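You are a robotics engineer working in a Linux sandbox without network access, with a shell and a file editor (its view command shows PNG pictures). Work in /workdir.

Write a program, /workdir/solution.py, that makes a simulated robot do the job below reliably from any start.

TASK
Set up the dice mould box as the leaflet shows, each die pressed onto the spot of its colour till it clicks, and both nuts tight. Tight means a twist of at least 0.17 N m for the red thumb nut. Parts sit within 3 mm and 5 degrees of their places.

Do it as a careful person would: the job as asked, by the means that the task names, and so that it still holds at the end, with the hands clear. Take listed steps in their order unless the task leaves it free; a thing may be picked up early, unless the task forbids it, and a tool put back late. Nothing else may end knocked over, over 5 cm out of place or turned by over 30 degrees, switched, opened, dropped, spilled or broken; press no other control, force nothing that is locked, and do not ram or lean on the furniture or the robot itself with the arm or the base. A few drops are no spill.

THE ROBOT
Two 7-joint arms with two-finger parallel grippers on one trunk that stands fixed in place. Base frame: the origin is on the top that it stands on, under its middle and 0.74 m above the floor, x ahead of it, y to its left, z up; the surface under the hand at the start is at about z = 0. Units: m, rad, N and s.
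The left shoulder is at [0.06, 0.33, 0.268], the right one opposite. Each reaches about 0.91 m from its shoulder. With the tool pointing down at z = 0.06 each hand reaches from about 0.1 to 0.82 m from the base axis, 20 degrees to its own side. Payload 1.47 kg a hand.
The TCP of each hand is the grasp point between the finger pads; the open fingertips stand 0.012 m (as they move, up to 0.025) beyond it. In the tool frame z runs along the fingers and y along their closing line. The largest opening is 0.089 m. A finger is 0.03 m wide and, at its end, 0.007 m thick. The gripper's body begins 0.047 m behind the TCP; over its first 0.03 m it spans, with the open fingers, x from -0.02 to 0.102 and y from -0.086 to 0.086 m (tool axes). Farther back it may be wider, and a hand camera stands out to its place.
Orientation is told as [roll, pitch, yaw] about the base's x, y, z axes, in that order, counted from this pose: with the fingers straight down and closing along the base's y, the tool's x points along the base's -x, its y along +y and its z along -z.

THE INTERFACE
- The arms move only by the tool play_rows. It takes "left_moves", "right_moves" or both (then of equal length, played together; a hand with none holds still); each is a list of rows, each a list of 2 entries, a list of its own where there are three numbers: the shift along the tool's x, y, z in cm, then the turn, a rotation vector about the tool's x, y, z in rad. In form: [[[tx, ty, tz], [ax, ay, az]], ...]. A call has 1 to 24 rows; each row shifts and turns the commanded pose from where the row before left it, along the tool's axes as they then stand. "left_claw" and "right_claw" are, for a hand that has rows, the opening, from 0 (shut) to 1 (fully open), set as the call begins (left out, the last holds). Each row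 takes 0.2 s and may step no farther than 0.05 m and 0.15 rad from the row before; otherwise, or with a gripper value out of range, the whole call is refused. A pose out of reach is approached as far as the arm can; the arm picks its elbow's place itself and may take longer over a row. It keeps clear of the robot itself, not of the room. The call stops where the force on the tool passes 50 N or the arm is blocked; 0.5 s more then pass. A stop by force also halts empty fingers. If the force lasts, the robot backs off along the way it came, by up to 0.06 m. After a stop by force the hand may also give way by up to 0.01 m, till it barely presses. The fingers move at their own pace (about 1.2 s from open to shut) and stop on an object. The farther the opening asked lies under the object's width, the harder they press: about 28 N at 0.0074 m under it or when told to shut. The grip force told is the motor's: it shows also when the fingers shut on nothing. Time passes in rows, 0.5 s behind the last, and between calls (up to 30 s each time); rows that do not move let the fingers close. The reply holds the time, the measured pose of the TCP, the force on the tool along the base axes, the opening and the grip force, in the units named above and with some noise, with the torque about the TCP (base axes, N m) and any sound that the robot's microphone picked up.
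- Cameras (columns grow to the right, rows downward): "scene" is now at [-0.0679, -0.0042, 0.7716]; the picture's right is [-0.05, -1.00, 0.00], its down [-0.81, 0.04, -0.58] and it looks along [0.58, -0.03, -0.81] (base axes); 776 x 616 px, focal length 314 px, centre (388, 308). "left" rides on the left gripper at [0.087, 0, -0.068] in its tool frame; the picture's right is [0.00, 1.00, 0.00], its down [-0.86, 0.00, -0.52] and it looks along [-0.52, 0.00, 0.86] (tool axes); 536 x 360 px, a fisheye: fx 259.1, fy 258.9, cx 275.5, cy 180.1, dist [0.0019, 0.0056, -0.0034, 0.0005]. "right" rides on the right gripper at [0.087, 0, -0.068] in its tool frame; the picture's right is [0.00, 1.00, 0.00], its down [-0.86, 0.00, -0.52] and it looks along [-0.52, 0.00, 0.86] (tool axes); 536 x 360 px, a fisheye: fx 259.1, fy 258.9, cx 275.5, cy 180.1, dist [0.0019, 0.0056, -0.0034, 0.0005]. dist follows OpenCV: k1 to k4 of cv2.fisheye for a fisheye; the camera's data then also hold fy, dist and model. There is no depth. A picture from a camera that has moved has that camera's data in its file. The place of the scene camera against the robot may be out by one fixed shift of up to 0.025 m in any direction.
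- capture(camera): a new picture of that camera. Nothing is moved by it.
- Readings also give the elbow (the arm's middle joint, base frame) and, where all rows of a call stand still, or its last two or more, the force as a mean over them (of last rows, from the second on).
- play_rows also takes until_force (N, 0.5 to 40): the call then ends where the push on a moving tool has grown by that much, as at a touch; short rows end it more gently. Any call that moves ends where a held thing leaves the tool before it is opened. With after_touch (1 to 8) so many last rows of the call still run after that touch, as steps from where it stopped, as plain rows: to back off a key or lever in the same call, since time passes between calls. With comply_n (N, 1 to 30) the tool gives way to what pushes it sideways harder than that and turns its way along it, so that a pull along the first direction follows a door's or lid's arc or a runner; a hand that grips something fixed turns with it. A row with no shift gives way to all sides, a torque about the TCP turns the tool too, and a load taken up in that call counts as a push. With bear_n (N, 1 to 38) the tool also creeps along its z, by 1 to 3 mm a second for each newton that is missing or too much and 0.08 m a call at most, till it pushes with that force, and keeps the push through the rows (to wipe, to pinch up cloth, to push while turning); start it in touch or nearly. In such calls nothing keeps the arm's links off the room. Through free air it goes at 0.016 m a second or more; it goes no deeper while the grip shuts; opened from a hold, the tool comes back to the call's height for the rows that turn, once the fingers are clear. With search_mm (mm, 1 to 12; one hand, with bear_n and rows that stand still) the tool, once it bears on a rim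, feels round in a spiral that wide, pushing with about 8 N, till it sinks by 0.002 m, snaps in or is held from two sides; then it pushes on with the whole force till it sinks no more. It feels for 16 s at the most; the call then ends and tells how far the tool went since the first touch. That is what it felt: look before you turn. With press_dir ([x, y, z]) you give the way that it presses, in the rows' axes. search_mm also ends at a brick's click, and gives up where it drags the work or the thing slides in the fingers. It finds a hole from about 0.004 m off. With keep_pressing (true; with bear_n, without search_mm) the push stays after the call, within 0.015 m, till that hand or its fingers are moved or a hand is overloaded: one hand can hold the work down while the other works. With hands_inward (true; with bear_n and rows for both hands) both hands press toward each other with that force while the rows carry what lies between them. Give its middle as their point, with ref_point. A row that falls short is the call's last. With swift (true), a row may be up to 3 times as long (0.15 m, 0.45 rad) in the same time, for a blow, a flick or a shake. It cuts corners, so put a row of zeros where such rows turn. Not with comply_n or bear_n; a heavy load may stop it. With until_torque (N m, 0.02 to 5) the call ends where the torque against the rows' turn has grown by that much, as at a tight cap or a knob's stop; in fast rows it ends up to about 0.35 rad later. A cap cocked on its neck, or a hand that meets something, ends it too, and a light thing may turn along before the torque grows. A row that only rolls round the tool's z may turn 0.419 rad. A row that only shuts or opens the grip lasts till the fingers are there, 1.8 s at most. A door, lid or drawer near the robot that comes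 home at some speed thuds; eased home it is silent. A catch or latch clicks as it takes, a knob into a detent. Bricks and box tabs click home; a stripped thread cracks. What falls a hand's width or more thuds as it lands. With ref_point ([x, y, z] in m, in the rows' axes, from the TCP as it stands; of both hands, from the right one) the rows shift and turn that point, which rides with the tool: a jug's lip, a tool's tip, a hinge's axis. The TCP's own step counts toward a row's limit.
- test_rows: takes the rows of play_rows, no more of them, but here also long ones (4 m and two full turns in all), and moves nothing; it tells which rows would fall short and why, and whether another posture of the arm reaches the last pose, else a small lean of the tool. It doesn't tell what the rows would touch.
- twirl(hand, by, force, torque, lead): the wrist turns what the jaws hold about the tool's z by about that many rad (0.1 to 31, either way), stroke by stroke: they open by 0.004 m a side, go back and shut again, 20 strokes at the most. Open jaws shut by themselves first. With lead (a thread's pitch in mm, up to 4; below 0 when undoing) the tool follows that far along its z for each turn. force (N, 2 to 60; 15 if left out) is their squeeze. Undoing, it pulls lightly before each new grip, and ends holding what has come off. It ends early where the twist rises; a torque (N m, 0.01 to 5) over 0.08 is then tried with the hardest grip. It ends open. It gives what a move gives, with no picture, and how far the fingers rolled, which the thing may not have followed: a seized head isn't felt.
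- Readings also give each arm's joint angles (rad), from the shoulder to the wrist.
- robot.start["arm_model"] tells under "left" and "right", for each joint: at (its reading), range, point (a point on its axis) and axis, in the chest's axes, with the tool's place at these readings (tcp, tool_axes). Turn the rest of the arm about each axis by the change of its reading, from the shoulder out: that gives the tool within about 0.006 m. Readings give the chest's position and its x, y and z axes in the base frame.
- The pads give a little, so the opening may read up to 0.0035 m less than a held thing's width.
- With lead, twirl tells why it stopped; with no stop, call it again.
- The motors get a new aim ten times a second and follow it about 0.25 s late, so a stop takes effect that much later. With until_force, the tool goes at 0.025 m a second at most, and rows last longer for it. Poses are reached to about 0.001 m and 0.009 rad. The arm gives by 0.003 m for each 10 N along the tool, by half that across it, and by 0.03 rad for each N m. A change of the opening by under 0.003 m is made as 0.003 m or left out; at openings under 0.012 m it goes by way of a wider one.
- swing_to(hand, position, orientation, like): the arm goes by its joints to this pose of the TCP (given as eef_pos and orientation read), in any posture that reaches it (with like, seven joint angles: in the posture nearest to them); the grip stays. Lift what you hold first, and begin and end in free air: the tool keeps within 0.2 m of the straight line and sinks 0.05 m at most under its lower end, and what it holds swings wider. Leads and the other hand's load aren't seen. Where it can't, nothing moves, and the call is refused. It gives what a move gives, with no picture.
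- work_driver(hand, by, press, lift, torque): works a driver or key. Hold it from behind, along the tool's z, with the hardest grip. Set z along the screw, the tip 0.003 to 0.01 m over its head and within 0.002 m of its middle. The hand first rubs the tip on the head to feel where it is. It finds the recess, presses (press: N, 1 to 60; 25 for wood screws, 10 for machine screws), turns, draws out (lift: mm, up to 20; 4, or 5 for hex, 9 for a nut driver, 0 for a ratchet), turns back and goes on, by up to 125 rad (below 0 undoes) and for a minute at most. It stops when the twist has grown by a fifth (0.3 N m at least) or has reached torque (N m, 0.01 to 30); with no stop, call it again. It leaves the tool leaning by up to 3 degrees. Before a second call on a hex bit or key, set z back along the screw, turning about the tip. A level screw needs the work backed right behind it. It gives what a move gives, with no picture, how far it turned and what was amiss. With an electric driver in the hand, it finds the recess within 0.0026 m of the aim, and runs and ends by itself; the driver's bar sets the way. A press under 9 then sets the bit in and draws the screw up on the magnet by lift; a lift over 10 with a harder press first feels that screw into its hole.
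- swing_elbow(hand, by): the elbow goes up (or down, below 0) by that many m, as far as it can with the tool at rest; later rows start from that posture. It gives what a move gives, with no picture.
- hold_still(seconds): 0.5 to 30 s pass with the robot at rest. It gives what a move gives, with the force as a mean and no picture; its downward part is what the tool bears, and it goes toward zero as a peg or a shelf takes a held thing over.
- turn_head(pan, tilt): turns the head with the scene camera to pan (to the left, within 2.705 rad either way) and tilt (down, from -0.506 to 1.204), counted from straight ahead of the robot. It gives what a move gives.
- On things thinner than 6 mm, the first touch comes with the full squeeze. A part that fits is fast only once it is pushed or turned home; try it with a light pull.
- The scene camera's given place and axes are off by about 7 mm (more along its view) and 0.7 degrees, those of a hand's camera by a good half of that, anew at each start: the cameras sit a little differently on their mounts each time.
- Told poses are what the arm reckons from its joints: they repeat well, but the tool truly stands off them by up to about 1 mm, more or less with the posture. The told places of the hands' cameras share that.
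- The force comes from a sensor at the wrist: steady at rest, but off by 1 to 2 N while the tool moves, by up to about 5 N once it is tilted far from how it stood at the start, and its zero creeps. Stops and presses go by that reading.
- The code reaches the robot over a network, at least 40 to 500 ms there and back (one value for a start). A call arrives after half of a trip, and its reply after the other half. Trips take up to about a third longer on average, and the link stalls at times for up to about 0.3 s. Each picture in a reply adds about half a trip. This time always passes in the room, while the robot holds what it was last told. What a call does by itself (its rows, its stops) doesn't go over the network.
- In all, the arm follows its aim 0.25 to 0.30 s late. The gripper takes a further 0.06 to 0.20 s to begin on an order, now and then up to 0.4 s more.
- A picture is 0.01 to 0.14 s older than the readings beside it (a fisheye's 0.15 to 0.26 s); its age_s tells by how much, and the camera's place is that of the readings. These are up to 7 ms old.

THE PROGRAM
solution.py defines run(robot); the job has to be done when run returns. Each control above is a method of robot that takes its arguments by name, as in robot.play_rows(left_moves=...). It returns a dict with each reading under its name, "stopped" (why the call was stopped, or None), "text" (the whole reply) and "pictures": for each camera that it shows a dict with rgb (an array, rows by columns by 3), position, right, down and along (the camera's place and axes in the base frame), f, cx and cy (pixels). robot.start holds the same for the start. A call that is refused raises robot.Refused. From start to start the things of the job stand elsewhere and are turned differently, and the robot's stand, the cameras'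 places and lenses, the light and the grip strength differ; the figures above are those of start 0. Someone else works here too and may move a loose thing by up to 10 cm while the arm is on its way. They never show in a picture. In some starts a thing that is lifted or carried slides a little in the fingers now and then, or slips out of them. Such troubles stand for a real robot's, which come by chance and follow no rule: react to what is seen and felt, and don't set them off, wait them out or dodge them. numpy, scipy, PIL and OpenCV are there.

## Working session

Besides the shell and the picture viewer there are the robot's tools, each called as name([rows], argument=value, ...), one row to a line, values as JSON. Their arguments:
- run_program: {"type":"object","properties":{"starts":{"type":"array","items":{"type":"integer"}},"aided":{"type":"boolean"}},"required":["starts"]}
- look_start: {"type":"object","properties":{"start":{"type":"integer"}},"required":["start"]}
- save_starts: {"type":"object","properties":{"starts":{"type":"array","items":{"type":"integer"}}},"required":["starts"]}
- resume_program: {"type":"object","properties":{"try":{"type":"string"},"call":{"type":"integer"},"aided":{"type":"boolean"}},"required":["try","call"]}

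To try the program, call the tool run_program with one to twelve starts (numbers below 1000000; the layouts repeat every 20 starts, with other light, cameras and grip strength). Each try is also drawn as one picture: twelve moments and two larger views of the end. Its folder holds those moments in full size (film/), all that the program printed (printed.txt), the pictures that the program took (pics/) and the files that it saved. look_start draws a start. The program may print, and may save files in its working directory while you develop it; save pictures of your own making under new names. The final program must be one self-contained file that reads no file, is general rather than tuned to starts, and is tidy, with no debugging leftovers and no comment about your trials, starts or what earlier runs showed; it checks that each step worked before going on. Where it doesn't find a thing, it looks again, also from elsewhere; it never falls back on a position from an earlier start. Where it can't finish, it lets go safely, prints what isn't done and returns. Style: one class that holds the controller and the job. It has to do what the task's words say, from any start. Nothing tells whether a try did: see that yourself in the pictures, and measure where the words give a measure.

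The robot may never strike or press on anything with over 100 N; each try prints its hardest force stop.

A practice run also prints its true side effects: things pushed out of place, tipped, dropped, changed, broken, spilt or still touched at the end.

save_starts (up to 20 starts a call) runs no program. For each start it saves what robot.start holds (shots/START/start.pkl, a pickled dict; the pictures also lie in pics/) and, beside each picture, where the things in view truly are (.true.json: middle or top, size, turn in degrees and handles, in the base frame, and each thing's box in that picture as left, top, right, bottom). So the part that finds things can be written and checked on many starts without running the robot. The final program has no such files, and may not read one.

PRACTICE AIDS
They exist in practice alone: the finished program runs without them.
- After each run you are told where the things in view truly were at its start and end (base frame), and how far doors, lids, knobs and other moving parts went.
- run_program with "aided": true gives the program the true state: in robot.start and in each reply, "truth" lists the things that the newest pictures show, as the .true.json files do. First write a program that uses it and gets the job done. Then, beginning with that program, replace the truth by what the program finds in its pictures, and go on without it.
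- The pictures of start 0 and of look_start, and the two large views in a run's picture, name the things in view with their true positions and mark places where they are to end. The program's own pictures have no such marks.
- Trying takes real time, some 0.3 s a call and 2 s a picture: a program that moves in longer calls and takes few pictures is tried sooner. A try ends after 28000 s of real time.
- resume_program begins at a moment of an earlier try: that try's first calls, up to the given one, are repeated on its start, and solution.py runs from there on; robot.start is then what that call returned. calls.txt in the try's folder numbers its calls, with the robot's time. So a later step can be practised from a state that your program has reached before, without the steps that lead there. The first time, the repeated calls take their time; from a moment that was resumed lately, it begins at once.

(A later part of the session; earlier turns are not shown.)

```bash
cd /workdir && cat dev/mk.sh && sh dev/mk.sh dbg.py && wc -l solution.py dev/*.py && python -m py_compile solution.py && ls
```

```text
#!/bin/sh
# usage: mk.sh [debug files...]
cd /workdir/dev; cat geo.py vis.py parts.py ctl.py see.py job.py "$@" > /workdir/solution.py; python -m py_compile /workdir/solution.py && wc -l /workdir/solution.py
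1735 /workdir/solution.py
  1735 solution.py
   255 dev/ctl.py
    86 dev/dbg.py
   122 dev/geo.py
   493 dev/job.py
   163 dev/parts.py
   366 dev/see.py
   250 dev/vis.py
  3470 total
__pycache__
dev
old
pics
runs
shots
solution.py
start0
tmp
```

```bash
cd /workdir && cat dev/geo.py dev/vis.py
```

```text
"""Sets up the dice mould box: seven dice, four posts, four walls, the clamp frame and two nuts.

Everything is found with the hand cameras, which are first calibrated on the base's coloured spots.
Parts that lie on their side are stood up by passing them from one hand to the other.
"""
import itertools
from types import SimpleNamespace as Bag

import cv2
import numpy as np
from scipy.spatial import ConvexHull
from scipy.spatial.transform import Rotation

MM = 1e-3
AHEAD, LEFT, UP = np.eye(3)
DOWN = np.diag([-1.0, 1.0, -1.0])
HANDS = ("left", "right")
OTHER = {"left": "right", "right": "left"}
SIDE = {"left": 1, "right": -1}
FULL_OPEN = 0.089
WRIST = 0.247
ELBOW_ROOM = 0.62
CAMERA = np.array([0.087, 0, -0.068])
MAST = np.array([-0.025, 0, 0])
JOINT_GIVE, TOOL_GIVE = 1.05e-3, 0.16e-3
SPARE_ROUNDS = 30


# ---------------------------------------------------------------------- geometry

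def turn(vec):
    """Rotation matrix of a rotation vector."""
    return cv2.Rodrigues(np.array(vec, float))[0]


def turn_vec(rot):
    return Rotation.from_matrix(rot).as_rotvec()


def pose(pos=(0, 0, 0), rot=None):
    out = np.eye(4)
    out[:3, 3] = pos
    if rot is not None:
        out[:3, :3] = rot
    return out


def flat_pose(x, y, yaw, z=0.0):
    return pose((x, y, z), turn(UP * yaw))


def tool_down(pos, yaw):
    return pose(pos, turn(UP * yaw) @ DOWN)


def raised(at, by):
    return pose(UP * by) @ at


def backed(tool, by):
    return tool @ pose(-UP * by)


def turned_about(point, rot):
    return pose(point - rot @ point, rot)


def inv(at):
    return pose(-at[:3, :3].T @ at[:3, 3], at[:3, :3].T)


def carry(at, points):
    return np.asarray(points, float) @ at[:3, :3].T + at[:3, 3]


def apart(a, b):
    """Distance and angle between two poses."""
    return norm(a[:3, 3] - b[:3, 3]), norm(turn_vec(a[:3, :3].T @ b[:3, :3]))


def wrap(angle):
    return (angle + np.pi) % (2 * np.pi) - np.pi


def heading(vec):
    return np.arctan2(vec[1], vec[0])


def norm(vec):
    return np.linalg.norm(vec, axis=-1)


def unit(vec):
    return vec / max(norm(vec), 1e-9)


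def eased(count):
    share = np.arange(1, count + 1) / count
    return 0.5 * share + 0.5 * share ** 2 * (3 - 2 * share)


def ring(radius, z, count=24, phase=0.0):
    a = phase + 2 * np.pi * np.arange(count) / count
    return np.c_[radius * np.cos(a), radius * np.sin(a), np.full(count, z)]


def grid(xs, ys, zs):
    return np.array(list(itertools.product(xs, ys, zs)), float)


def box(x0, x1, y0, y1, z0, z1):
    return grid((x0, x1), (y0, y1), (z0, z1))


def box_gap(boxes, points):
    """Least distance from some boxes to some points, up to 0.04 m; below zero inside a box."""
    low, high = boxes[:, 0::2], boxes[:, 1::2]
    points = points[((points > low.min(0) - 0.04) & (points < high.max(0) + 0.04)).all(1)][:, None]
    out = np.maximum(low - points, points - high)
    return (norm(out.clip(0)) + out.max(-1).clip(None, 0)).min(initial=0.04)


# ---------------------------------------------------------------------- pictures

# Hue range in degrees of each colour, and the saturation or else the chroma that it has at least.
COLOURS = {
    "red": (-12, 10, 0.52, 0.3), "orange": (11, 30, 0.6, 0.36), "yellow": (36, 62, 0.6, 0.38),
    "green": (85, 158, 0.33, 0.2), "teal": (163, 205, 0.26, 0.16), "blue": (207, 243, 0.33, 0.2),
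    "purple": (247, 295, 0.22, 0.2), "pink": (-50, -5, 0.2, 0.2), "table": (28, 56, 0.21, 1.0),
}
WOOD = np.array([1.12, 1.0, 0.75])
CELL = 5 * MM
MAP_X, MAP_Y = np.arange(-0.15, 0.95, CELL), np.arange(-0.8, 0.85, CELL)


def project(cam, points):
    q = (np.asarray(points, float) - cam.pose[:3, 3]) @ cam.pose[:3, :3]
    r = np.maximum(np.hypot(q[..., 0], q[..., 1]), 1e-9)
    angle = np.arctan2(r, q[..., 2])
    scale = angle * np.polyval(np.r_[cam.dist[::-1], 1], np.minimum(angle * angle, 2)) / r
    return q[..., :2] * scale[..., None] * cam.focal + cam.centre


def sample(image, pixels):
    pixels = np.atleast_2d(pixels).astype(np.float32)
    if pixels.ndim == 2:
        return sample(image, pixels[None])[0]
    return cv2.remap(image, pixels[..., 0], pixels[..., 1], cv2.INTER_LINEAR)


def colour_mask(cam, colour):
    """Pixels of a colour (1.0 or 0.0), worked out once a picture."""
    if colour not in cam.masks:
        hue, sat, val = np.moveaxis(cam.hsv, -1, 0)
        if colour == "black":
            mask = val < 0.21
        elif colour == "dark":
            mask = (val < 0.4) & (sat * val < 0.15)
        elif colour == "white":
            mask = (sat < 0.17) & (val > 0.3)
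        elif colour == "glass":
            red, green, blue = np.moveaxis(cv2.blur(cam.rgb, (3, 3)), -1, 0)
            mask = (green > 1.05 * red) & (blue > 0.95 * red) & (blue < 1.35 * green) & (val > 0.17)
        else:
            low, high, least, chroma = COLOURS[colour]
            mask = ((hue - low) % 360 <= high - low) & ((sat > least) | (sat * val > chroma)) & (val > 0.1)
            if colour == "pink":
                mask &= (sat < 0.62) | (hue < 345)
            elif colour == "table":
                mask &= sat < 0.52
        cam.masks[colour] = mask.astype(np.float32)
    return cam.masks[colour]


def paint(image, pixels, patches):
    for patch in patches:
        cv2.fillConvexPoly(image, cv2.convexHull(np.round(pixels[patch] * 8).astype(np.int32)), 1.0, shift=3)
    return image


def hiding(cam, things, margin=2):
    """The picture with some (shape, pose) pairs blanked out."""
    hidden = np.zeros_like(cam.clear)
    for shape, at in things:
        paint(hidden, project(cam, carry(at, shape.cloud)), shape.patches)
    hidden = cv2.dilate(hidden, np.ones((2 * margin + 1,) * 2, np.uint8))
    return Bag(**{**vars(cam), "clear": cam.clear * (1 - hidden)})


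def slide(cam, shape, at, reach):
    """Slides a silhouette to where it covers its colour best; gives the score and the shift in space."""
    points = carry(at, shape.cloud)
    pixels = project(cam, points)
    corner = np.floor(pixels.min(0)) - 5
    size = (np.ceil(pixels.max(0)) + 6 - corner).astype(int)
    inside = paint(np.zeros(size[::-1], np.float32), pixels - corner, shape.patches)
    band = cv2.dilate(inside, np.ones((7, 7), np.uint8)) - inside
    template = inside / max(inside.sum(), 1) - band / max(band.sum(), 1)
    move = np.float32([[1, 0, reach - corner[0]], [0, 1, reach - corner[1]]])
    window = cv2.warpAffine((colour_mask(cam, shape.colour) - 0.5) * cam.clear, move, size + 2 * reach)
    _, score, _, best = cv2.minMaxLoc(cv2.matchTemplate(window, template, cv2.TM_CCORR))
    probe = project(cam, points.mean(0) + [[0, 0, 0], [MM, 0, 0], [0, MM, 0]])
    return score, np.r_[np.linalg.lstsq((probe[1:] - probe[0]).T, np.array(best) - reach)[0] * MM, 0]


def outline(cam, points, shape):
    """Samples on the silhouette of a union of convex pieces, as (from, to, share) on its edges."""
    view = points - cam.pose[:3, 3]
    axis = unit(view.mean(0))
    side = unit(np.cross(cam.pose[:3, 1], axis))
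    flat = view @ np.c_[side, np.cross(axis, side)] / np.maximum(view @ axis, 0.01)[:, None] * cam.focal[0]
    hulls = [p[cv2.convexHull(flat[p].astype(np.float32), returnPoints=False)[:, 0]] for p in shape.pieces]
    found = []
    for k, hull in enumerate(hulls):
        after = np.roll(hull, -1)
        ends = np.r_[0, np.cumsum(norm(flat[after] - flat[hull]))]
        spacing = max(shape.spacing, ends[-1] / 600)
        along = np.arange(spacing / 2, ends[-1], spacing)
        edge = np.searchsorted(ends, along, side="right") - 1
        share = (along - ends[edge]) / np.diff(ends)[edge]
        a, b = hull[edge], after[edge]
        step = flat[b] - flat[a]
        at = flat[a] + share[:, None] * step + 1.5 * np.c_[step[:, 1], -step[:, 0]] / norm(step)[:, None]
        free = np.ones(len(at), bool)
        for other in hulls[:k] + hulls[k + 1:]:
            e = flat[np.roll(other, -1)] - flat[other]
            d = at[:, None] - flat[other]
            free &= ~(e[:, 0] * d[..., 1] - e[:, 1] * d[..., 0] > 0).all(1)
        found.append(np.c_[a, b, share][free])
    found = np.vstack(found)
    return found[:, 0].astype(int), found[:, 1].astype(int), found[:, 2:]


def find_edges(cam, mask, at, normal, reach):
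    """How far along each normal the picture steps from the part to its background."""
    t = np.arange(-reach - 3, reach + 3.01, 0.5)
    line = at[:, None] + t[:, None] * normal[:, None]
    total = np.cumsum(sample(mask, line), 1)
    drop = (2 * total[:, 6:-6] - total[:, 1:-11] - total[:, 11:-1]) / 5
    best = np.argmax(drop - 0.25 * abs(t[6:-6]) / reach, 1)
    rows = np.arange(len(at))
    rgb = sample(cam.rgb, line)[rows[:, None], best[:, None] + np.arange(2, 12)]
    inner, outer = rgb[:, :2].mean(1), rgb[:, -2:].mean(1)
    gap = inner - outer
    blend = np.einsum("ijk,ik->ij", rgb[:, 2:-2] - outer[:, None], gap) / (norm(gap)[:, None] ** 2 + 1e-6)
    return t[best + 4] - 0.25 + 0.5 * blend.clip(0, 1).sum(1), (drop[rows, best] > 0.55) & (norm(gap) > 0.06)


def match(cam, shape, at, reach):
    """Pairs a shape's silhouette with edges of the picture."""
    a, b, share = outline(cam, carry(at, shape.points), shape)
    along = shape.points[b] - shape.points[a]
    place = shape.points[a] + share * along
    pixels = project(cam, carry(at, place))
    step = project(cam, carry(at, place + 1e-3 * along)) - pixels
    normal = np.c_[step[:, 1], -step[:, 0]] / np.maximum(norm(step), 1e-12)[:, None]
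    offset, good = find_edges(cam, colour_mask(cam, shape.colour), pixels, normal, reach)
    visible = sample(cam.clear, pixels) > 0.99
    good &= visible
    return Bag(place=place[good], normal=normal[good], edge=(pixels + offset[:, None] * normal)[good],
               visible=int(visible.sum()), count=len(place))


def misfit(cam, at, pairs):
    return np.sum((project(cam, carry(at, pairs.place)) - pairs.edge) * pairs.normal, 1)


def settle(residual, x, spread, scale, rounds=2):
    """Robust least squares with a Gaussian prior about zero."""
    for _ in range(rounds):
        r = residual(x)
        jac = np.array([(residual(x + 1e-6 * e) - r) / 1e-6 for e in np.eye(len(x))]).T
        weight = 1 / (1 + (r / scale) ** 2) ** 2 / scale ** 2
        normal = jac.T @ (jac * weight[:, None]) + np.diag(spread ** -2.0)
        x = x - np.linalg.solve(normal, jac.T @ (weight * r) + x / spread ** 2)
    return x


def fit(cams, shapes, guess, spread, axes=None, reaches=(6, 3, 2)):
    """Fits a pose to silhouettes. spread: how far it may shift along (mm) and turn about (rad) the axes.

    The score is the share of the visible outline that agrees with the pictures."""
    axes = guess if axes is None else axes
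    spread = np.maximum(np.array(spread, float) * [MM, MM, MM, 1, 1, 1], 1e-6)
    views = list(itertools.product(cams, shapes))

    def place(x):
        return axes @ pose(x[:3], turn(x[3:])) @ inv(axes) @ guess

    def residual(x):
        at = place(x)
        return np.concatenate([misfit(cam, at, p) for (cam, _), p in zip(views, pairs)])

    x = np.zeros(6)
    for reach in reaches:
        pairs = [match(cam, shape, place(x), reach) for cam, shape in views]
        x = settle(residual, x, spread, reach / 3)
    visible, count = sum(p.visible for p in pairs), sum(p.count for p in pairs)
    agree = np.exp(-(residual(x) / 0.9) ** 2).sum()
    return Bag(x=x, pose=place(x), pairs=pairs, agree=agree, seen=visible / max(count, 1),
               score=agree / max(visible, 0.35 * count, 1))


def guess_anyhow(cams, shape, place):
    """Guesses at a shape that lies in any way near a place: many random poses climb into its colour."""
    rng, count = np.random.default_rng(0), 240
    middle, size = shape.points.mean(0), norm(shape.points - shape.points.mean(0)).max()
    points = np.vstack([rng.permutation(shape.points)[:50], rng.permutation(shape.cloud)[:50]]) - middle
    maps = []
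    for cam in cams:
        mask = colour_mask(cam, shape.colour) * cam.clear
        other = cv2.erode((cam.clear > mask).astype(np.uint8), np.ones((2, 2), np.uint8))
        outside, unsure = (cv2.distanceTransform(m, cv2.DIST_L2, 3).clip(0, 300) for m in (other, (1 - mask).astype(np.uint8)))
        maps.append(outside + 0.05 * unsure + 1.5 * (1 - mask))

    def cost(places, rots):
        at = places[:, None] + points @ rots.transpose(0, 2, 1)
        pixels = [project(cam, at).clip(0, np.array(cam.clear.shape[::-1]) - 1) for cam in cams]
        return sum(sample(m, p).mean(1) for m, p in zip(maps, pixels)) + (-at[..., 2].min(1)).clip(0) / MM

    places = place + rng.normal(0, 0.3 * size, (count, 3))
    rots = Rotation.from_quat(rng.normal(size=(count, 4))).as_matrix()
    costs = cost(places, rots)
    for step in np.geomspace(0.6, 0.03, 160):
        steps = step * rng.normal(size=(count, 6)) * rng.random((count, 1))
        moved, turned = places + 0.6 * size * steps[:, :3], Rotation.from_rotvec(steps[:, 3:]).as_matrix() @ rots
        new = cost(moved, turned)
        better = new < costs
        places[better], rots[better], costs[better] = moved[better], turned[better], new[better]
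    return [pose(places[k] - rots[k] @ middle, rots[k]) for k in np.argsort(costs)[:60:2]]


def evidence(cams, colour, z):
    """Map of how surely the level z is filled by a colour, by the vote of all pictures that show it."""
    yes, against, votes = 0, 0, 0
    for cam in cams:
        if z not in cam.levels:
            points = np.stack(np.broadcast_arrays(MAP_X[:, None], MAP_Y, z), -1)
            cam.levels[z] = project(cam, points).astype(np.float32), norm(points - cam.pose[:3, 3]).astype(np.float32)
        pixels, distance = cam.levels[z]
        mask = colour_mask(cam, colour)
        layers = np.dstack([mask, (1 - mask) * (0.4 + 0.6 * colour_mask(cam, "table"))]) * cam.clear[..., None]
        hit, miss = np.moveaxis(sample(layers, pixels), -1, 0)
        yes, against, votes = yes + hit / distance ** 3, against + miss / distance ** 3, votes + hit
    return yes / (yes + against + 1e-3) * np.minimum(votes / 1.6, 1) ** 2


def find_pattern(level, probes, yaws, count=1):
    """Best places on the table for probes (colour, weight, points); level(colour, z) gives the maps."""
    pad = 70
    best, best_yaw = np.full((len(MAP_X), len(MAP_Y)), -9.0), np.zeros((len(MAP_X), len(MAP_Y)))
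    layers = [(colour, round(z / 0.006) * 0.006) for colour, _, points in probes for z in points[:, 2]]
    maps = {layer: np.pad(level(*layer), pad) for layer in set(layers)}
    weights = [weight / len(points) for _, weight, points in probes for _ in points]
    points = np.vstack([points for _, _, points in probes])
    for yaw in yaws:
        cells = np.round(points @ turn(UP * yaw).T / CELL).astype(int)[:, :2] + pad
        total = np.zeros(best.shape, np.float32)
        for layer, weight, (i, j) in zip(layers, weights, cells):
            total += weight * maps[layer][i:i + len(MAP_X), j:j + len(MAP_Y)]
        best_yaw[total > best] = yaw
        best = np.maximum(best, total)
    found = []
    for _ in range(count):
        i, j = np.unravel_index(best.argmax(), best.shape)
        found.append(Bag(score=best[i, j], pose=flat_pose(MAP_X[i], MAP_Y[j], best_yaw[i, j])))
        ends = carry(found[-1].pose, np.outer((-0.7, 0.7), AHEAD) * points[:, 0].max())
        ends = np.round((ends[:, :2] - [MAP_X[0], MAP_Y[0]]) / CELL).astype(int)[:, ::-1].tolist()
        cv2.line(best, *ends, -9, 7)
    return found
```

```bash
cd /workdir && cat dev/parts.py dev/ctl.py
```

```text
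# ---------------------------------------------------------------------- the parts (sizes in mm)

def solid(colour, *pieces, step=5, spacing=2):
    """A shape made of convex pieces given by their corners, with a cloud of points on its skin.

    step: the cloud's mesh. spacing: how many pixels apart its outline is probed in a picture."""
    skins, hulls = [], [ConvexHull(piece, qhull_options="QJ") for piece in pieces]
    for piece, hull in zip(pieces, hulls):
        skin = []
        for a, b, c in piece[hull.simplices]:
            n = int(2 * max(norm(a - b), norm(b - c), norm(c - a)) / step) + 1
            shares = np.argwhere(np.add.outer(np.arange(n + 1), np.arange(n + 1)) <= n) / n
            skin.append(a + shares @ [b - a, c - a])
        skin = np.vstack(skin)
        skin = skin[np.argsort(-norm((skin - piece.mean(0)) / (np.ptp(piece, axis=0) + 0.1)))]
        skins.append(skin[np.unique(np.round(skin / step), axis=0, return_index=True)[1]])
    skins = [np.vstack(pair) for pair in zip(pieces, skins)]

    def ranges(groups):
        ends = np.cumsum([0] + [len(group) for group in groups])
        return [np.arange(a, b) for a, b in zip(ends[:-1], ends[1:])]

    return Bag(colour=colour, points=np.vstack(pieces) * MM, pieces=ranges(pieces), spacing=spacing,
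               cloud=np.vstack(skins) * MM, patches=ranges(skins), faces=[hull.equations for hull in hulls])


def finger_tip(opening):
    """How far the fingertips stand beyond the TCP."""
    return 25.4 * MM - 13.4 * MM * (opening / FULL_OPEN) ** 3


def gripper_boxes(opening):
    """The hand as boxes (x0, x1, y0, y1, z0, z1) in the tool's axes; the first four are the fingers."""
    half, tip = opening / 2 / MM, finger_tip(opening) / MM
    sides = [(-16, 16, half, half + 7, tip - 42, tip), (-8.5, 8.5, half, half + 12.5, tip - 42, tip - 11),
             (-17, 17, half, half + 20, tip - 54, tip - 40), (-17, 17, 0, max(half + 29, 50), -60, tip - 54)]
    sides = [b for x0, x1, y0, y1, *z in sides for b in ((x0, x1, y0, y1, *z), (x0, x1, -y1, -y0, *z))]
    body = [(-24, 24, -56, 56, -62, -44), (-39, 39, -56, 56, -150, -58), (30, 113, -17, 17, -115, -64),
            (-61, -30, -15, 15, -136, -82), (-48, 48, -48, 48, -290, -150)]
    return np.array(sides + body) * MM


def resting(shape, rot, period, spread=(5, 5, 0.3, 0, 0, 0.3), floor=0.0, look=None):
    """A way of lying on the table: its pose over the origin, how firm it is and the outline to look for."""
    points = shape.points @ rot.T
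    middle = (points.min(0) + points.max(0)) / 2
    return Bag(pose=pose([-middle[0], -middle[1], floor - points[:, 2].min()], rot), look=look or shape, spread=spread,
               yaws=np.arange(0, period, min(0.26, CELL / norm(shape.points[:, :2]).max())))


def make_part(shape, spins, ends, width, tips, turns, rests, pinches, entry, offsets=((0, 0),), leans=(0,)):
    """spins, ends: its symmetries. width, tips, turns, offsets, leans: its grips from above when upright.

    pinches: (point, closing line, width, extra cost) for other poses. entry: how deep it goes into its seat."""
    middle = (shape.points.min(0) + shape.points.max(0)) / 2 * UP
    flips = [np.eye(4), turned_about(middle, turn(AHEAD * np.pi))][:ends]
    grips = [tool_down([x * MM, y * MM, tips * MM + finger_tip(width * MM)], np.radians(yaw))
             @ turned_about(UP * 0.017, turn(LEFT * lean)) for lean in leans for x, y in offsets for yaw in turns]
    return Bag(shape=shape, middle=middle, flips=flips, spins=[flat_pose(0, 0, 2 * np.pi * k / spins) for k in range(spins)],
               width=width * MM, grips=grips, rests=rests, entry=entry * MM,
               pinches=[(np.array(p) * MM, across, w * MM, cost) for p, across, w, cost in pinches])


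def make_die(colour, fold, height, rings, pinch, width):
    """A die on its foot. rings: (radius, share of the height, phase in degrees) of the head's corners."""
    head = [ring(r, 14.5 + share * height, fold, np.radians(phase)) for r, share, phase in rings]
    head = np.vstack(head + [[[0, 0, 14.5], [0, 0, 14.5 + height]]])
    shape = solid(colour, head, np.vstack([ring(8.7, 0), ring(8.7, 9), ring(2.9, 14, 8)]),
                  np.vstack([ring(2.9, 14, 8), ring(2.9, 17.5, 8)]))
    rests = []
    for roll in np.arange(6) * np.pi / 3 / fold:
        corners = head[head[:, 2] > 15] @ turn(UP * roll).T
        rim = 9 if (corners[:, 0] < 8.7).all() else 0
        pitch = np.pi / 2 - np.arctan2(corners[:, 0] - 8.7, corners[:, 2] - rim).max()
        rests.append(resting(shape, turn(LEFT * pitch) @ turn(UP * roll), 2 * np.pi, (5, 5, 0.4, 0.15, 0.03, 0.3)))
    rests = [rests, [resting(shape, np.eye(3), 2 * np.pi / fold)]]
    flat_top = rings[-1][1] == 1
    if flat_top:
        rests.append([resting(shape, turn(AHEAD * np.pi), 2 * np.pi / fold)])
    waist = 14.5 + (height if flat_top else height / 2)
    turns = pinch + 90 + np.arange(0, 360, 180 / fold if fold % 2 else 360 / fold)
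    pinches = [((0, 0, -1), None, 17.6, 0), ((0, 0, 9), None, 19, 7), ((0, 0, waist + 4), None, 21, 7)]
    return make_part(shape, 24, 1, width, waist - 7.5, turns, rests, pinches, 5)


def make_wall(length):
    shape, over_rack = (solid("glass", box(-length / 2, length / 2, -2, 2, low, 50)) for low in (0, 9))
    rests = [[resting(shape, np.eye(3), np.pi, (5, 5, 0.5, 0, 0, 0.1), 5 * MM, over_rack)],
             [resting(shape, turn(AHEAD * np.pi / 2), np.pi)]]
    pinches = [((x, 0, 25), UP, 50, 0) for x in (-39, 39)] + [((0, 0, 25), UP, 50, 7), ((0, 0, 25), LEFT, 4, 7)]
    return make_part(shape, 2, 2, 4, 35, (0, 180), rests, pinches, 50, leans=(0, 0.35, -0.35))


def make_post():
    shape = solid("black", box(-9.9, 9.9, -9.9, 9.9, 0, 56.6))
    rests = [[resting(shape, np.eye(3), np.pi / 2)], [resting(shape, turn(LEFT * np.pi / 2), np.pi)]]
    pinches = [((0, 0, z), across, 20.2, cost) for across in (AHEAD, LEFT)
               for z, cost in ((2, 0.3), (14, 0), (42.6, 0), (54.6, 0.3), (28.3, 7))]
    return make_part(shape, 4, 2, 20.2, 38, (0, 90, 180, 270), rests, pinches, 7)


def make_frame():
    ends = [np.vstack([box(s * 67, s * 86, -56, 56, 0, 10), box(s * 86, s * 116, -11, 11, 0, 10)]) for s in (1, -1)]
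    shape = solid("teal", box(-86, 86, 37.5, 56, 0, 10), box(-86, 86, -56, -37.5, 0, 10), *ends, step=8)
    bars = [(0, 46.75), (0, -46.75)]
    return make_part(shape, 2, 2, 18.2, 1.5, (0, 180), [[resting(shape, np.eye(3), np.pi)]],
                     [((x, y, 5), across, w, 3) for x, y in bars for across, w in ((LEFT, 18.2), (UP, 10))], 24, bars)


def make_nut():
    shape = solid("red", np.vstack([ring(12.6, 0), ring(12.6, 12.5)]))
    rests = [[resting(shape, np.eye(3), 0.1)], [resting(shape, turn(LEFT * np.pi / 2), np.pi)]]
    return make_part(shape, 12, 2, 25.2, 2.5, range(0, 360, 30), rests, [((0, 0, 6.25), None, 25.2, 0)], 8)


TEN_SIDED = (5, 23.0, [(11.4, 0.447, 0), (11.4, 0.553, 36)], 18, 21.7)
PARTS = {
    "frame": make_frame(), "long wall": make_wall(138), "short wall": make_wall(78),
    "post": make_post(), "nut": make_nut(),
    "red": make_die("red", 3, 16.7, [(11.6, 1, 0)], 0, 17.3),
    "orange": make_die("orange", 3, 27.4, [(12.85, 1 / 3, 0), (12.85, 2 / 3, 60)], 30, 22.6),
    "yellow": make_die("yellow", 4, 24.0, [(11.9, 0.5, 0)], 45, 17.0),
    "green": make_die("green", *TEN_SIDED),
    "pink": make_die("pink", *TEN_SIDED),
    "blue": make_die("blue", 3, 23.0, [(7.66, 0.127, 0), (10.83, 1 / 3, 37.8), (10.83, 1 / 3, -37.8),
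                                       (10.83, 2 / 3, 22.2), (10.83, 2 / 3, 97.8), (7.66, 0.873, 60)], 30, 21.5),
    "purple": make_die("purple", 5, 25.0, [(11.0, 0.276, 0), (11.0, 0.724, 36)], 18, 21.3),
}

# The mould base, in its own axes from the middle of its underside.
BASE_TOP = 14.1
SPOTS = {"green": (48, 18), "yellow": (16, 18), "orange": (-16, 18), "red": (-48, 18),
         "purple": (34, -16), "blue": (0, -16), "pink": (-34, -16)}
SPOT_SHAPES = {colour: solid(colour, ring(13, BASE_TOP, 32) + [x, y, 0]) for colour, (x, y) in SPOTS.items()}
PLATE = solid("white", box(-119.4, 119.4, -64.4, 64.4, 0.6, BASE_TOP - 0.2), step=8, spacing=10)
RODS = solid("white", *[box(x - 3, x + 3, -3, 3, BASE_TOP, 88) for x in (-104, 104)])
RACK = solid("white", box(-135, 135, -45, 45, 0, 14), step=8)
THREAD_PITCH = 1.0
THREAD_LENGTH = 6.0
NUT_TORQUE = 0.23

# The leaflet on its stand, from the middle of its lower edge, facing along x.
SHEET = np.array([[-0.5, 0, 0.866], [0, 1, 0]])
LEAFLET = solid("white", *[np.vstack([box(a, a + 99, b, b + 105, 0, 0)[::2, :2] @ SHEET + [d, 0, 0] for d in (0, -4)])
                           for a in (0, 99, 198) for b in (-210, -105, 0, 105)], step=12)
STAND = solid("white", np.vstack([box(-200, 0, -210, 210, 0, 1), box(-150, -148, -210, 210, 256, 257)]), step=20)

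# The leaflet's steps; each seat is (part, x, y, z, yaw in degrees) on the base.
STEPS = [
    [(colour, *SPOTS[colour], BASE_TOP, 0) for colour in ("green", "yellow", "orange", "red")],
    [(colour, *SPOTS[colour], BASE_TOP, 0) for colour in ("purple", "blue", "pink")],
    [("post", x, y, 7.3, 0) for x in (75, -75) for y in (45, -45)],
    [("long wall", 0, y, 14, 0) for y in (45, -45)],
    [("short wall", x, 0, 14, 90) for x in (75, -75)],
    [("frame", 0, 0, 64, 0)],
    [("nut", x, 0, 80, 0) for x in (104, -104)],
]

# Where each hand looks at the table from: distance and bearing from its shoulder, height and tilt.
STATIONS = [(0.42, 18, 0.32, 20), (0.5, -15, 0.32, 0), (0.44, -30, 0.32, 20), (0.3, -45, 0.33, 0), (0.32, 40, 0.33, 0)]
MORE_STATIONS = [(0.55, 12, 0.32, -10), (0.6, -20, 0.32, -15), (0.5, -42, 0.32, -10), (0.3, -10, 0.34, -15), (0.25, 35, 0.34, -15)]


class MouldBoxJob:
    """The controller and the job. A step that goes wrong raises RuntimeError and is tried again."""

    def __init__(self, robot):
        self.robot, self.now = robot, robot.start
        self.arms = {hand: self.describe_arm(hand) for hand in HANDS}
        self.steps = [[Bag(kind=kind, pose=flat_pose(x * MM, y * MM, np.radians(yaw), z * MM), filled=None, doubtful=False, misses=0)
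                       for kind, x, y, z, yaw in step] for step in STEPS]
        self.seats = [seat for step in self.steps for seat in step]
        self.base = self.leaflet = self.rack = self.free_table = None
        self.loose, self.misses, self.postures, self.clicks, self.tight = [], [], {}, 0, False

    def describe_arm(self, hand):
        model = {k: np.array(v, float) for k, v in self.now["arm_model"][hand].items()}
        chest = pose(self.now["chest position"], np.array(self.now["chest axes"]).T)
        return Bag(zero=model["at"], limits=model["range"], points=carry(chest, model["point"]),
                   axes=model["axis"] @ chest[:3, :3].T, tool=chest @ pose(model["tcp"], model["tool_axes"].T),
                   aim=self.tool(hand), opening=FULL_OPEN, load=None, retreat=None, eye=np.zeros(7), gain=None)

    # ------------------------------------------------------------------ readings

    def tool(self, hand):
        rot = Rotation.from_euler("xyz", self.now[hand + "_orientation"]).as_matrix() @ DOWN
        return pose(self.now[hand + "_eef_pos"], rot)

    def joints(self, hand):
        return np.array(self.now[hand + "_joint angles"])

    def width(self, hand):
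        return self.now[hand + "_grip_width"]

    def force(self, hand):
        return np.array(self.now.get(hand + "_mean force", self.now[hand + "_wrist_force"]))

    # ------------------------------------------------------------------ kinematics

    def forward(self, hand, q):
        """Tool pose at these joint angles, with each joint's point and axis."""
        arm = self.arms[hand]
        rot, shift, points, axes = np.eye(3), np.zeros(3), [], []
        for point, axis, angle in zip(arm.points, arm.axes, q - arm.zero):
            points.append(rot @ point + shift)
            axes.append(rot @ axis)
            rot = rot @ turn(axis * angle)
            shift = points[-1] - rot @ point
        return pose(shift, rot) @ arm.tool, np.array(points), np.array(axes)

    def posture(self, hand, target):
        """Joint angles, elbow up, that reach a tool pose with the forearm clear of the leaflet; else None."""
        key = hand, (np.round(target, 4) + 0.0).tobytes()
        if key not in self.postures:
            self.postures[key] = self.solve(hand, target)
        q, forearm = self.postures[key]
        if q is not None and self.leaflet is not None:
            local = np.c_[carry(inv(self.leaflet), forearm) / MM, np.ones(len(forearm))]
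            if (local @ STAND.faces[0].T).max(1).min() < 60:
                return None
        return q

    def solve(self, hand, target):
        """Joint angles for a tool pose, with room to spare at each joint, and points along the forearm."""
        arm = self.arms[hand]
        wrist = target[:3, 3] - WRIST * target[:3, 2] - arm.points[0]
        if not 0.1 < norm(wrist) < 0.73 or abs(wrist[1] + arm.points[0, 1]) > max(ELBOW_ROOM, abs(target[1, 3]) + 0.02):
            return None, None
        q = np.array([heading(wrist) * np.sign(arm.axes[0, 2]), 0.2, 0, 1.7, 0, 1.3, 0])
        tool, _, axes = self.forward(hand, q)
        twist = tool[:3, :3].T @ target[:3, :3]
        q[6] = np.arctan2(twist[1, 0] - twist[0, 1], twist[0, 0] + twist[1, 1]) * np.sign(axes[6] @ tool[:3, 2])
        free = [0, 1, 3, 4, 5, 6]
        for _ in range(25):
            tool, points, axes = self.forward(hand, q)
            error = np.r_[target[:3, 3] - tool[:3, 3], 0.3 * cv2.Rodrigues(target[:3, :3] @ tool[:3, :3].T)[0][:, 0]]
            if norm(error) < 3e-4:
                q[6] = wrap(q[6])
                inside = (q > arm.limits[:, 0] + 0.12).all() and (q < arm.limits[:, 1] - 0.12).all()
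                forearm = np.linspace(points[3], points[5], 8)
                clear = all(norm(forearm[:, :2] - foot[:2]).min() > room
                            for foot, room in ((self.arms[OTHER[hand]].points[0], 0.2), (MAST, 0.11)))
                return q if inside and clear and q[3] > 0.5 and q[5] > 0.15 else None, forearm
            jac = np.c_[np.cross(axes, tool[:3, 3] - points), 0.3 * axes][free].T
            step = jac.T @ np.linalg.solve(jac @ jac.T + 1e-4 * np.eye(6), error)
            q[free] += step / max(1, abs(step).max() / 0.5)
        return None, None

    # ------------------------------------------------------------------ clearance

    def seated(self, but=None):
        """The parts on the base, as (shape, pose) pairs."""
        return [(PARTS[seat.kind].shape, self.base @ seat.filled) for seat in self.seats
                if seat.filled is not None and seat is not but]

    def obstacles(self, but=None):
        """Points on all that a hand must not touch, but for one loose part or seat."""
        things = [(PARTS[thing.kind].shape, thing.pose) for thing in self.loose if thing is not but]
        if self.base is not None:
            things += [(PLATE, self.base), (RODS, self.base)] + self.seated(but)
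        if self.leaflet is not None:
            things += [(LEAFLET, self.leaflet @ pose([8 * MM, 0, 5 * MM])), (STAND, self.leaflet)]
        if self.rack is not None:
            things.append((RACK, self.rack))
        columns = [(arm.points[0] * [1, 1, 0], 0.07, 0.34) for arm in self.arms.values()] + [(MAST, 0.06, 0.7)]
        return np.vstack([carry(at, shape.cloud) for shape, at in things]
                         + [foot + ring(radius, z) for foot, radius, top in columns for z in np.arange(0, top, 0.02)])

    @staticmethod
    def hand_cloud(opening):
        return np.vstack([grid(*[np.linspace(a, b, int((b - a) / (0.005 if k < 6 else 0.016)) + 2) for a, b in limits.reshape(3, 2)])
                          for k, limits in enumerate(gripper_boxes(opening))])

    @staticmethod
    def clearance(tool, opening, points, load=None):
        """Room between a hand, with what it carries, and some points or the table."""
        boxes = gripper_boxes(opening)
        if load is not None:
            held = carry(load.hold, PARTS[load.kind].shape.points)
            boxes = np.vstack([boxes, np.c_[held.min(0), held.max(0)].ravel()])
        lowest = tool[2, 3] + np.minimum(boxes[4:, 0::2] * tool[2, :3], boxes[4:, 1::2] * tool[2, :3]).sum(1).min()
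        return min(box_gap(boxes, carry(inv(tool), points)), lowest)

    def strain(self, hand, tool, opening, points, room=5 * MM, load=None):
        """How awkward it is for a hand to come to a pose along its fingers; infinite if it cannot."""
        q = self.posture(hand, tool)
        if q is None or self.posture(hand, backed(tool, 0.06)) is None:
            return np.inf
        gap = self.clearance(tool, opening, points, load)
        return (0.2 * abs(q[6]) + 3 * max(abs(q[6]) - 2.4, 0) + 4 * max(0.8 - q[3], 0)
                + 30 * max(0.18 - backed(tool, WRIST)[2, 3], 0) + 1.5 * max(1 - gap / room, 0) + 2 * max(-gap / MM, 0))

    # ------------------------------------------------------------------ motion

    def call(self, control, **arguments):
        """Works one of the robot's controls and takes its readings; gives the reason if it stopped early."""
        try:
            self.now = getattr(self.robot, control)(**arguments)
        except self.robot.Refused as refusal:
            raise RuntimeError(f"{control} was refused: {refusal}") from None
        self.clicks += any(sound in str(self.now.get("heard")) for sound in ("snap", "click"))
        stop = self.now["stopped"] or ""
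        for hand, arm in self.arms.items():
            if "left the tool" in stop and hand + " hand" in stop:
                arm.load = None
        return stop

    def play(self, hand, poses, opening=None, expect="as was asked", **options):
        """Plays one row for each pose; tells whether they ended early, for a reason with the words expected."""
        arm = self.arms[hand]
        if opening is not None:
            arm.opening = opening
            options[hand + "_claw"] = float(np.clip(opening / FULL_OPEN, 0, 1))
        while poses:
            rows, aim, trail = [], arm.aim, [arm.aim] + poses[:24]
            for target in poses[:24]:
                step, aim = inv(aim) @ target, target
                rows.append([(step[:3, 3] * 100).tolist(), turn_vec(step[:3, :3]).tolist()])
            stop = self.call("play_rows", **{hand + "_moves": rows}, **options)
            shift, angle = apart(self.tool(hand), aim)
            astray = (shift > 2.5 * MM or angle > 0.03) and norm(self.force(hand)) < 3
            arm.aim = self.tool(hand) if stop or astray else aim
            if stop and ("left the tool" in stop or expect not in stop):
                arm.retreat = trail[max(np.argmin([sum(apart(at, arm.aim)) for at in trail]) - 3, 0)] if "blocked" in stop else None
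                raise RuntimeError(stop)
            if stop:
                return True
            if astray and shift > 0.02:
                raise RuntimeError("the arm falls short of its way")
            poses = (self.line(arm.aim, poses[24]) if astray and poses[24:] else poses[24:25]) + poses[25:]
        return False

    @staticmethod
    def line(start, end, step=0.035):
        """Poses along the straight way, eased at both ends."""
        rot, shift = turn_vec(start[:3, :3].T @ end[:3, :3]), end[:3, 3] - start[:3, 3]
        count = int(np.ceil(1.25 * max(norm(shift) / step, norm(rot) / 0.13, 1e-3)))
        return [pose(start[:3, 3] + s * shift, start[:3, :3] @ turn(s * rot)) for s in eased(count)]

    def move(self, hand, target, step=0.035, **options):
        return self.play(hand, self.line(self.arms[hand].aim, target, step), **options)

    def lift(self, hand, by, step=0.035, **options):
        return self.move(hand, raised(self.arms[hand].aim, by), step, **options)

    def grip(self, hand, opening):
        self.play(hand, [self.arms[hand].aim], opening)

    def trim(self, hand, target):
        """Nudges the aim till the measured pose is at the target."""
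        for within in (0.4 * MM, 0.6 * MM, 0.9 * MM):
            tool, aim = self.tool(hand), self.arms[hand].aim
            off, rot = target[:3, 3] - tool[:3, 3], turn_vec(target[:3, :3] @ tool[:3, :3].T)
            if norm(off * [1, 1, 0.4]) < within and norm(rot) < 0.01:
                break
            self.move(hand, pose(aim[:3, 3] + 0.6 * off, turn(0.6 * rot) @ aim[:3, :3]))

    def swing(self, hand, target):
        """Goes by the joints to a pose in free air, into the usual posture."""
        orientation = Rotation.from_matrix(target[:3, :3] @ DOWN).as_euler("xyz")
        stop = self.call("swing_to", hand=hand, position=target[:3, 3].tolist(),
                         orientation=orientation.tolist(), like=self.posture(hand, target).tolist())
        self.arms[hand].aim = self.tool(hand) if stop else target
        if stop:
            raise RuntimeError(stop)

    def sweep(self, hand, start, end, q0, q1, bulge, step):
        """Poses along a bowed line, turned the way that the joints go from q0 to q1."""
        ends = [turn_vec(self.forward(hand, q)[0][:3, :3].T @ at[:3, :3]) for q, at in ((q0, start), (q1, end))]

        def at(s):
            rot = self.forward(hand, q0 + s * (q1 - q0))[0][:3, :3] @ turn((1 - s) * ends[0] + s * ends[1])
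            return pose(start[:3, 3] + s * (end[:3, 3] - start[:3, 3]) + 4 * s * (1 - s) * bulge, rot)

        probe = [at(s) for s in np.linspace(0, 1, 9)]
        rate = 8 * np.max([apart(a, b) for a, b in zip(probe, probe[1:])], 0)
        return [at(s) for s in eased(int(np.ceil(1.25 * max(rate[0] / step, rate[1] / 0.14, 1e-3))))]

    def travel(self, hand, target, opening=None):
        """Goes to a pose by the lowest way that clears everything."""
        arm, other = self.arms[hand], OTHER[hand]
        start, q0, q1 = arm.aim, self.posture(hand, arm.aim), self.posture(hand, target)
        if q1 is None:
            raise RuntimeError("a pose is out of reach")
        if q0 is None or abs(q0[6] - self.joints(hand)[6]) > 2.5:
            q0 = self.joints(hand)
        points = np.vstack([self.obstacles(), carry(self.tool(other), self.hand_cloud(self.width(other)))])
        wide = max(self.width(hand), opening or 0)
        across = unit(np.cross(UP, target[:3, 3] - start[:3, 3]))
        heights = (0.07, 0.1, 0.12, 0.14, 0.17, 0.2, 0.25, 0.33, 0.38)
        ways = sorted(itertools.product(heights, (0, 0.06, -0.06, 0.13, -0.13, 0.22, -0.22)), key=lambda w: w[0] + 0.6 * abs(w[1]))
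        best = (-np.inf, None)
        for height, bulge in ways:
            a, b = (raised(at, max(height - at[2, 3], 0)) for at in (start, target))
            path = self.sweep(hand, a, b, q0, q1, bulge * across, 0.04 if arm.load else 0.047)
            gap = min(self.clearance(at, wide, points, arm.load) for at in [a] + path)
            if gap > best[0] and all(self.posture(hand, at) is not None for at in path[1:-1:2]):
                best = (gap, self.line(start, a)[:None if a[2, 3] > start[2, 3] else 0] + path
                        + self.line(b, target)[:None if b[2, 3] > target[2, 3] else 0])
                if gap > (18 if arm.load else 14) * MM:
                    break
        if best[0] < 2 * MM:
            raise RuntimeError("no clear way to go")
        self.play(hand, best[1], opening)

    def station(self, hand, radius, outward, z, tilt=0.0):
        """A tool pose by its distance and bearing from the shoulder; tilt leans the camera's view outward."""
        shoulder = flat_pose(*self.arms[hand].points[0, :2], SIDE[hand] * np.radians(outward))
        return shoulder @ pose([radius, 0, z], turn(-LEFT * np.radians(tilt))) @ tool_down([0, 0, 0], np.pi)

    def park(self, hand):
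        """Takes a hand out of the other's way and sets its elbow right."""
        target = self.station(hand, 0.32, 40, 0.34)
        if apart(self.arms[hand].aim, target)[0] > 0.01:
            self.travel(hand, target)
        if abs(self.joints(hand) - self.posture(hand, target)).max() > 0.45:
            self.swing(hand, target)
```

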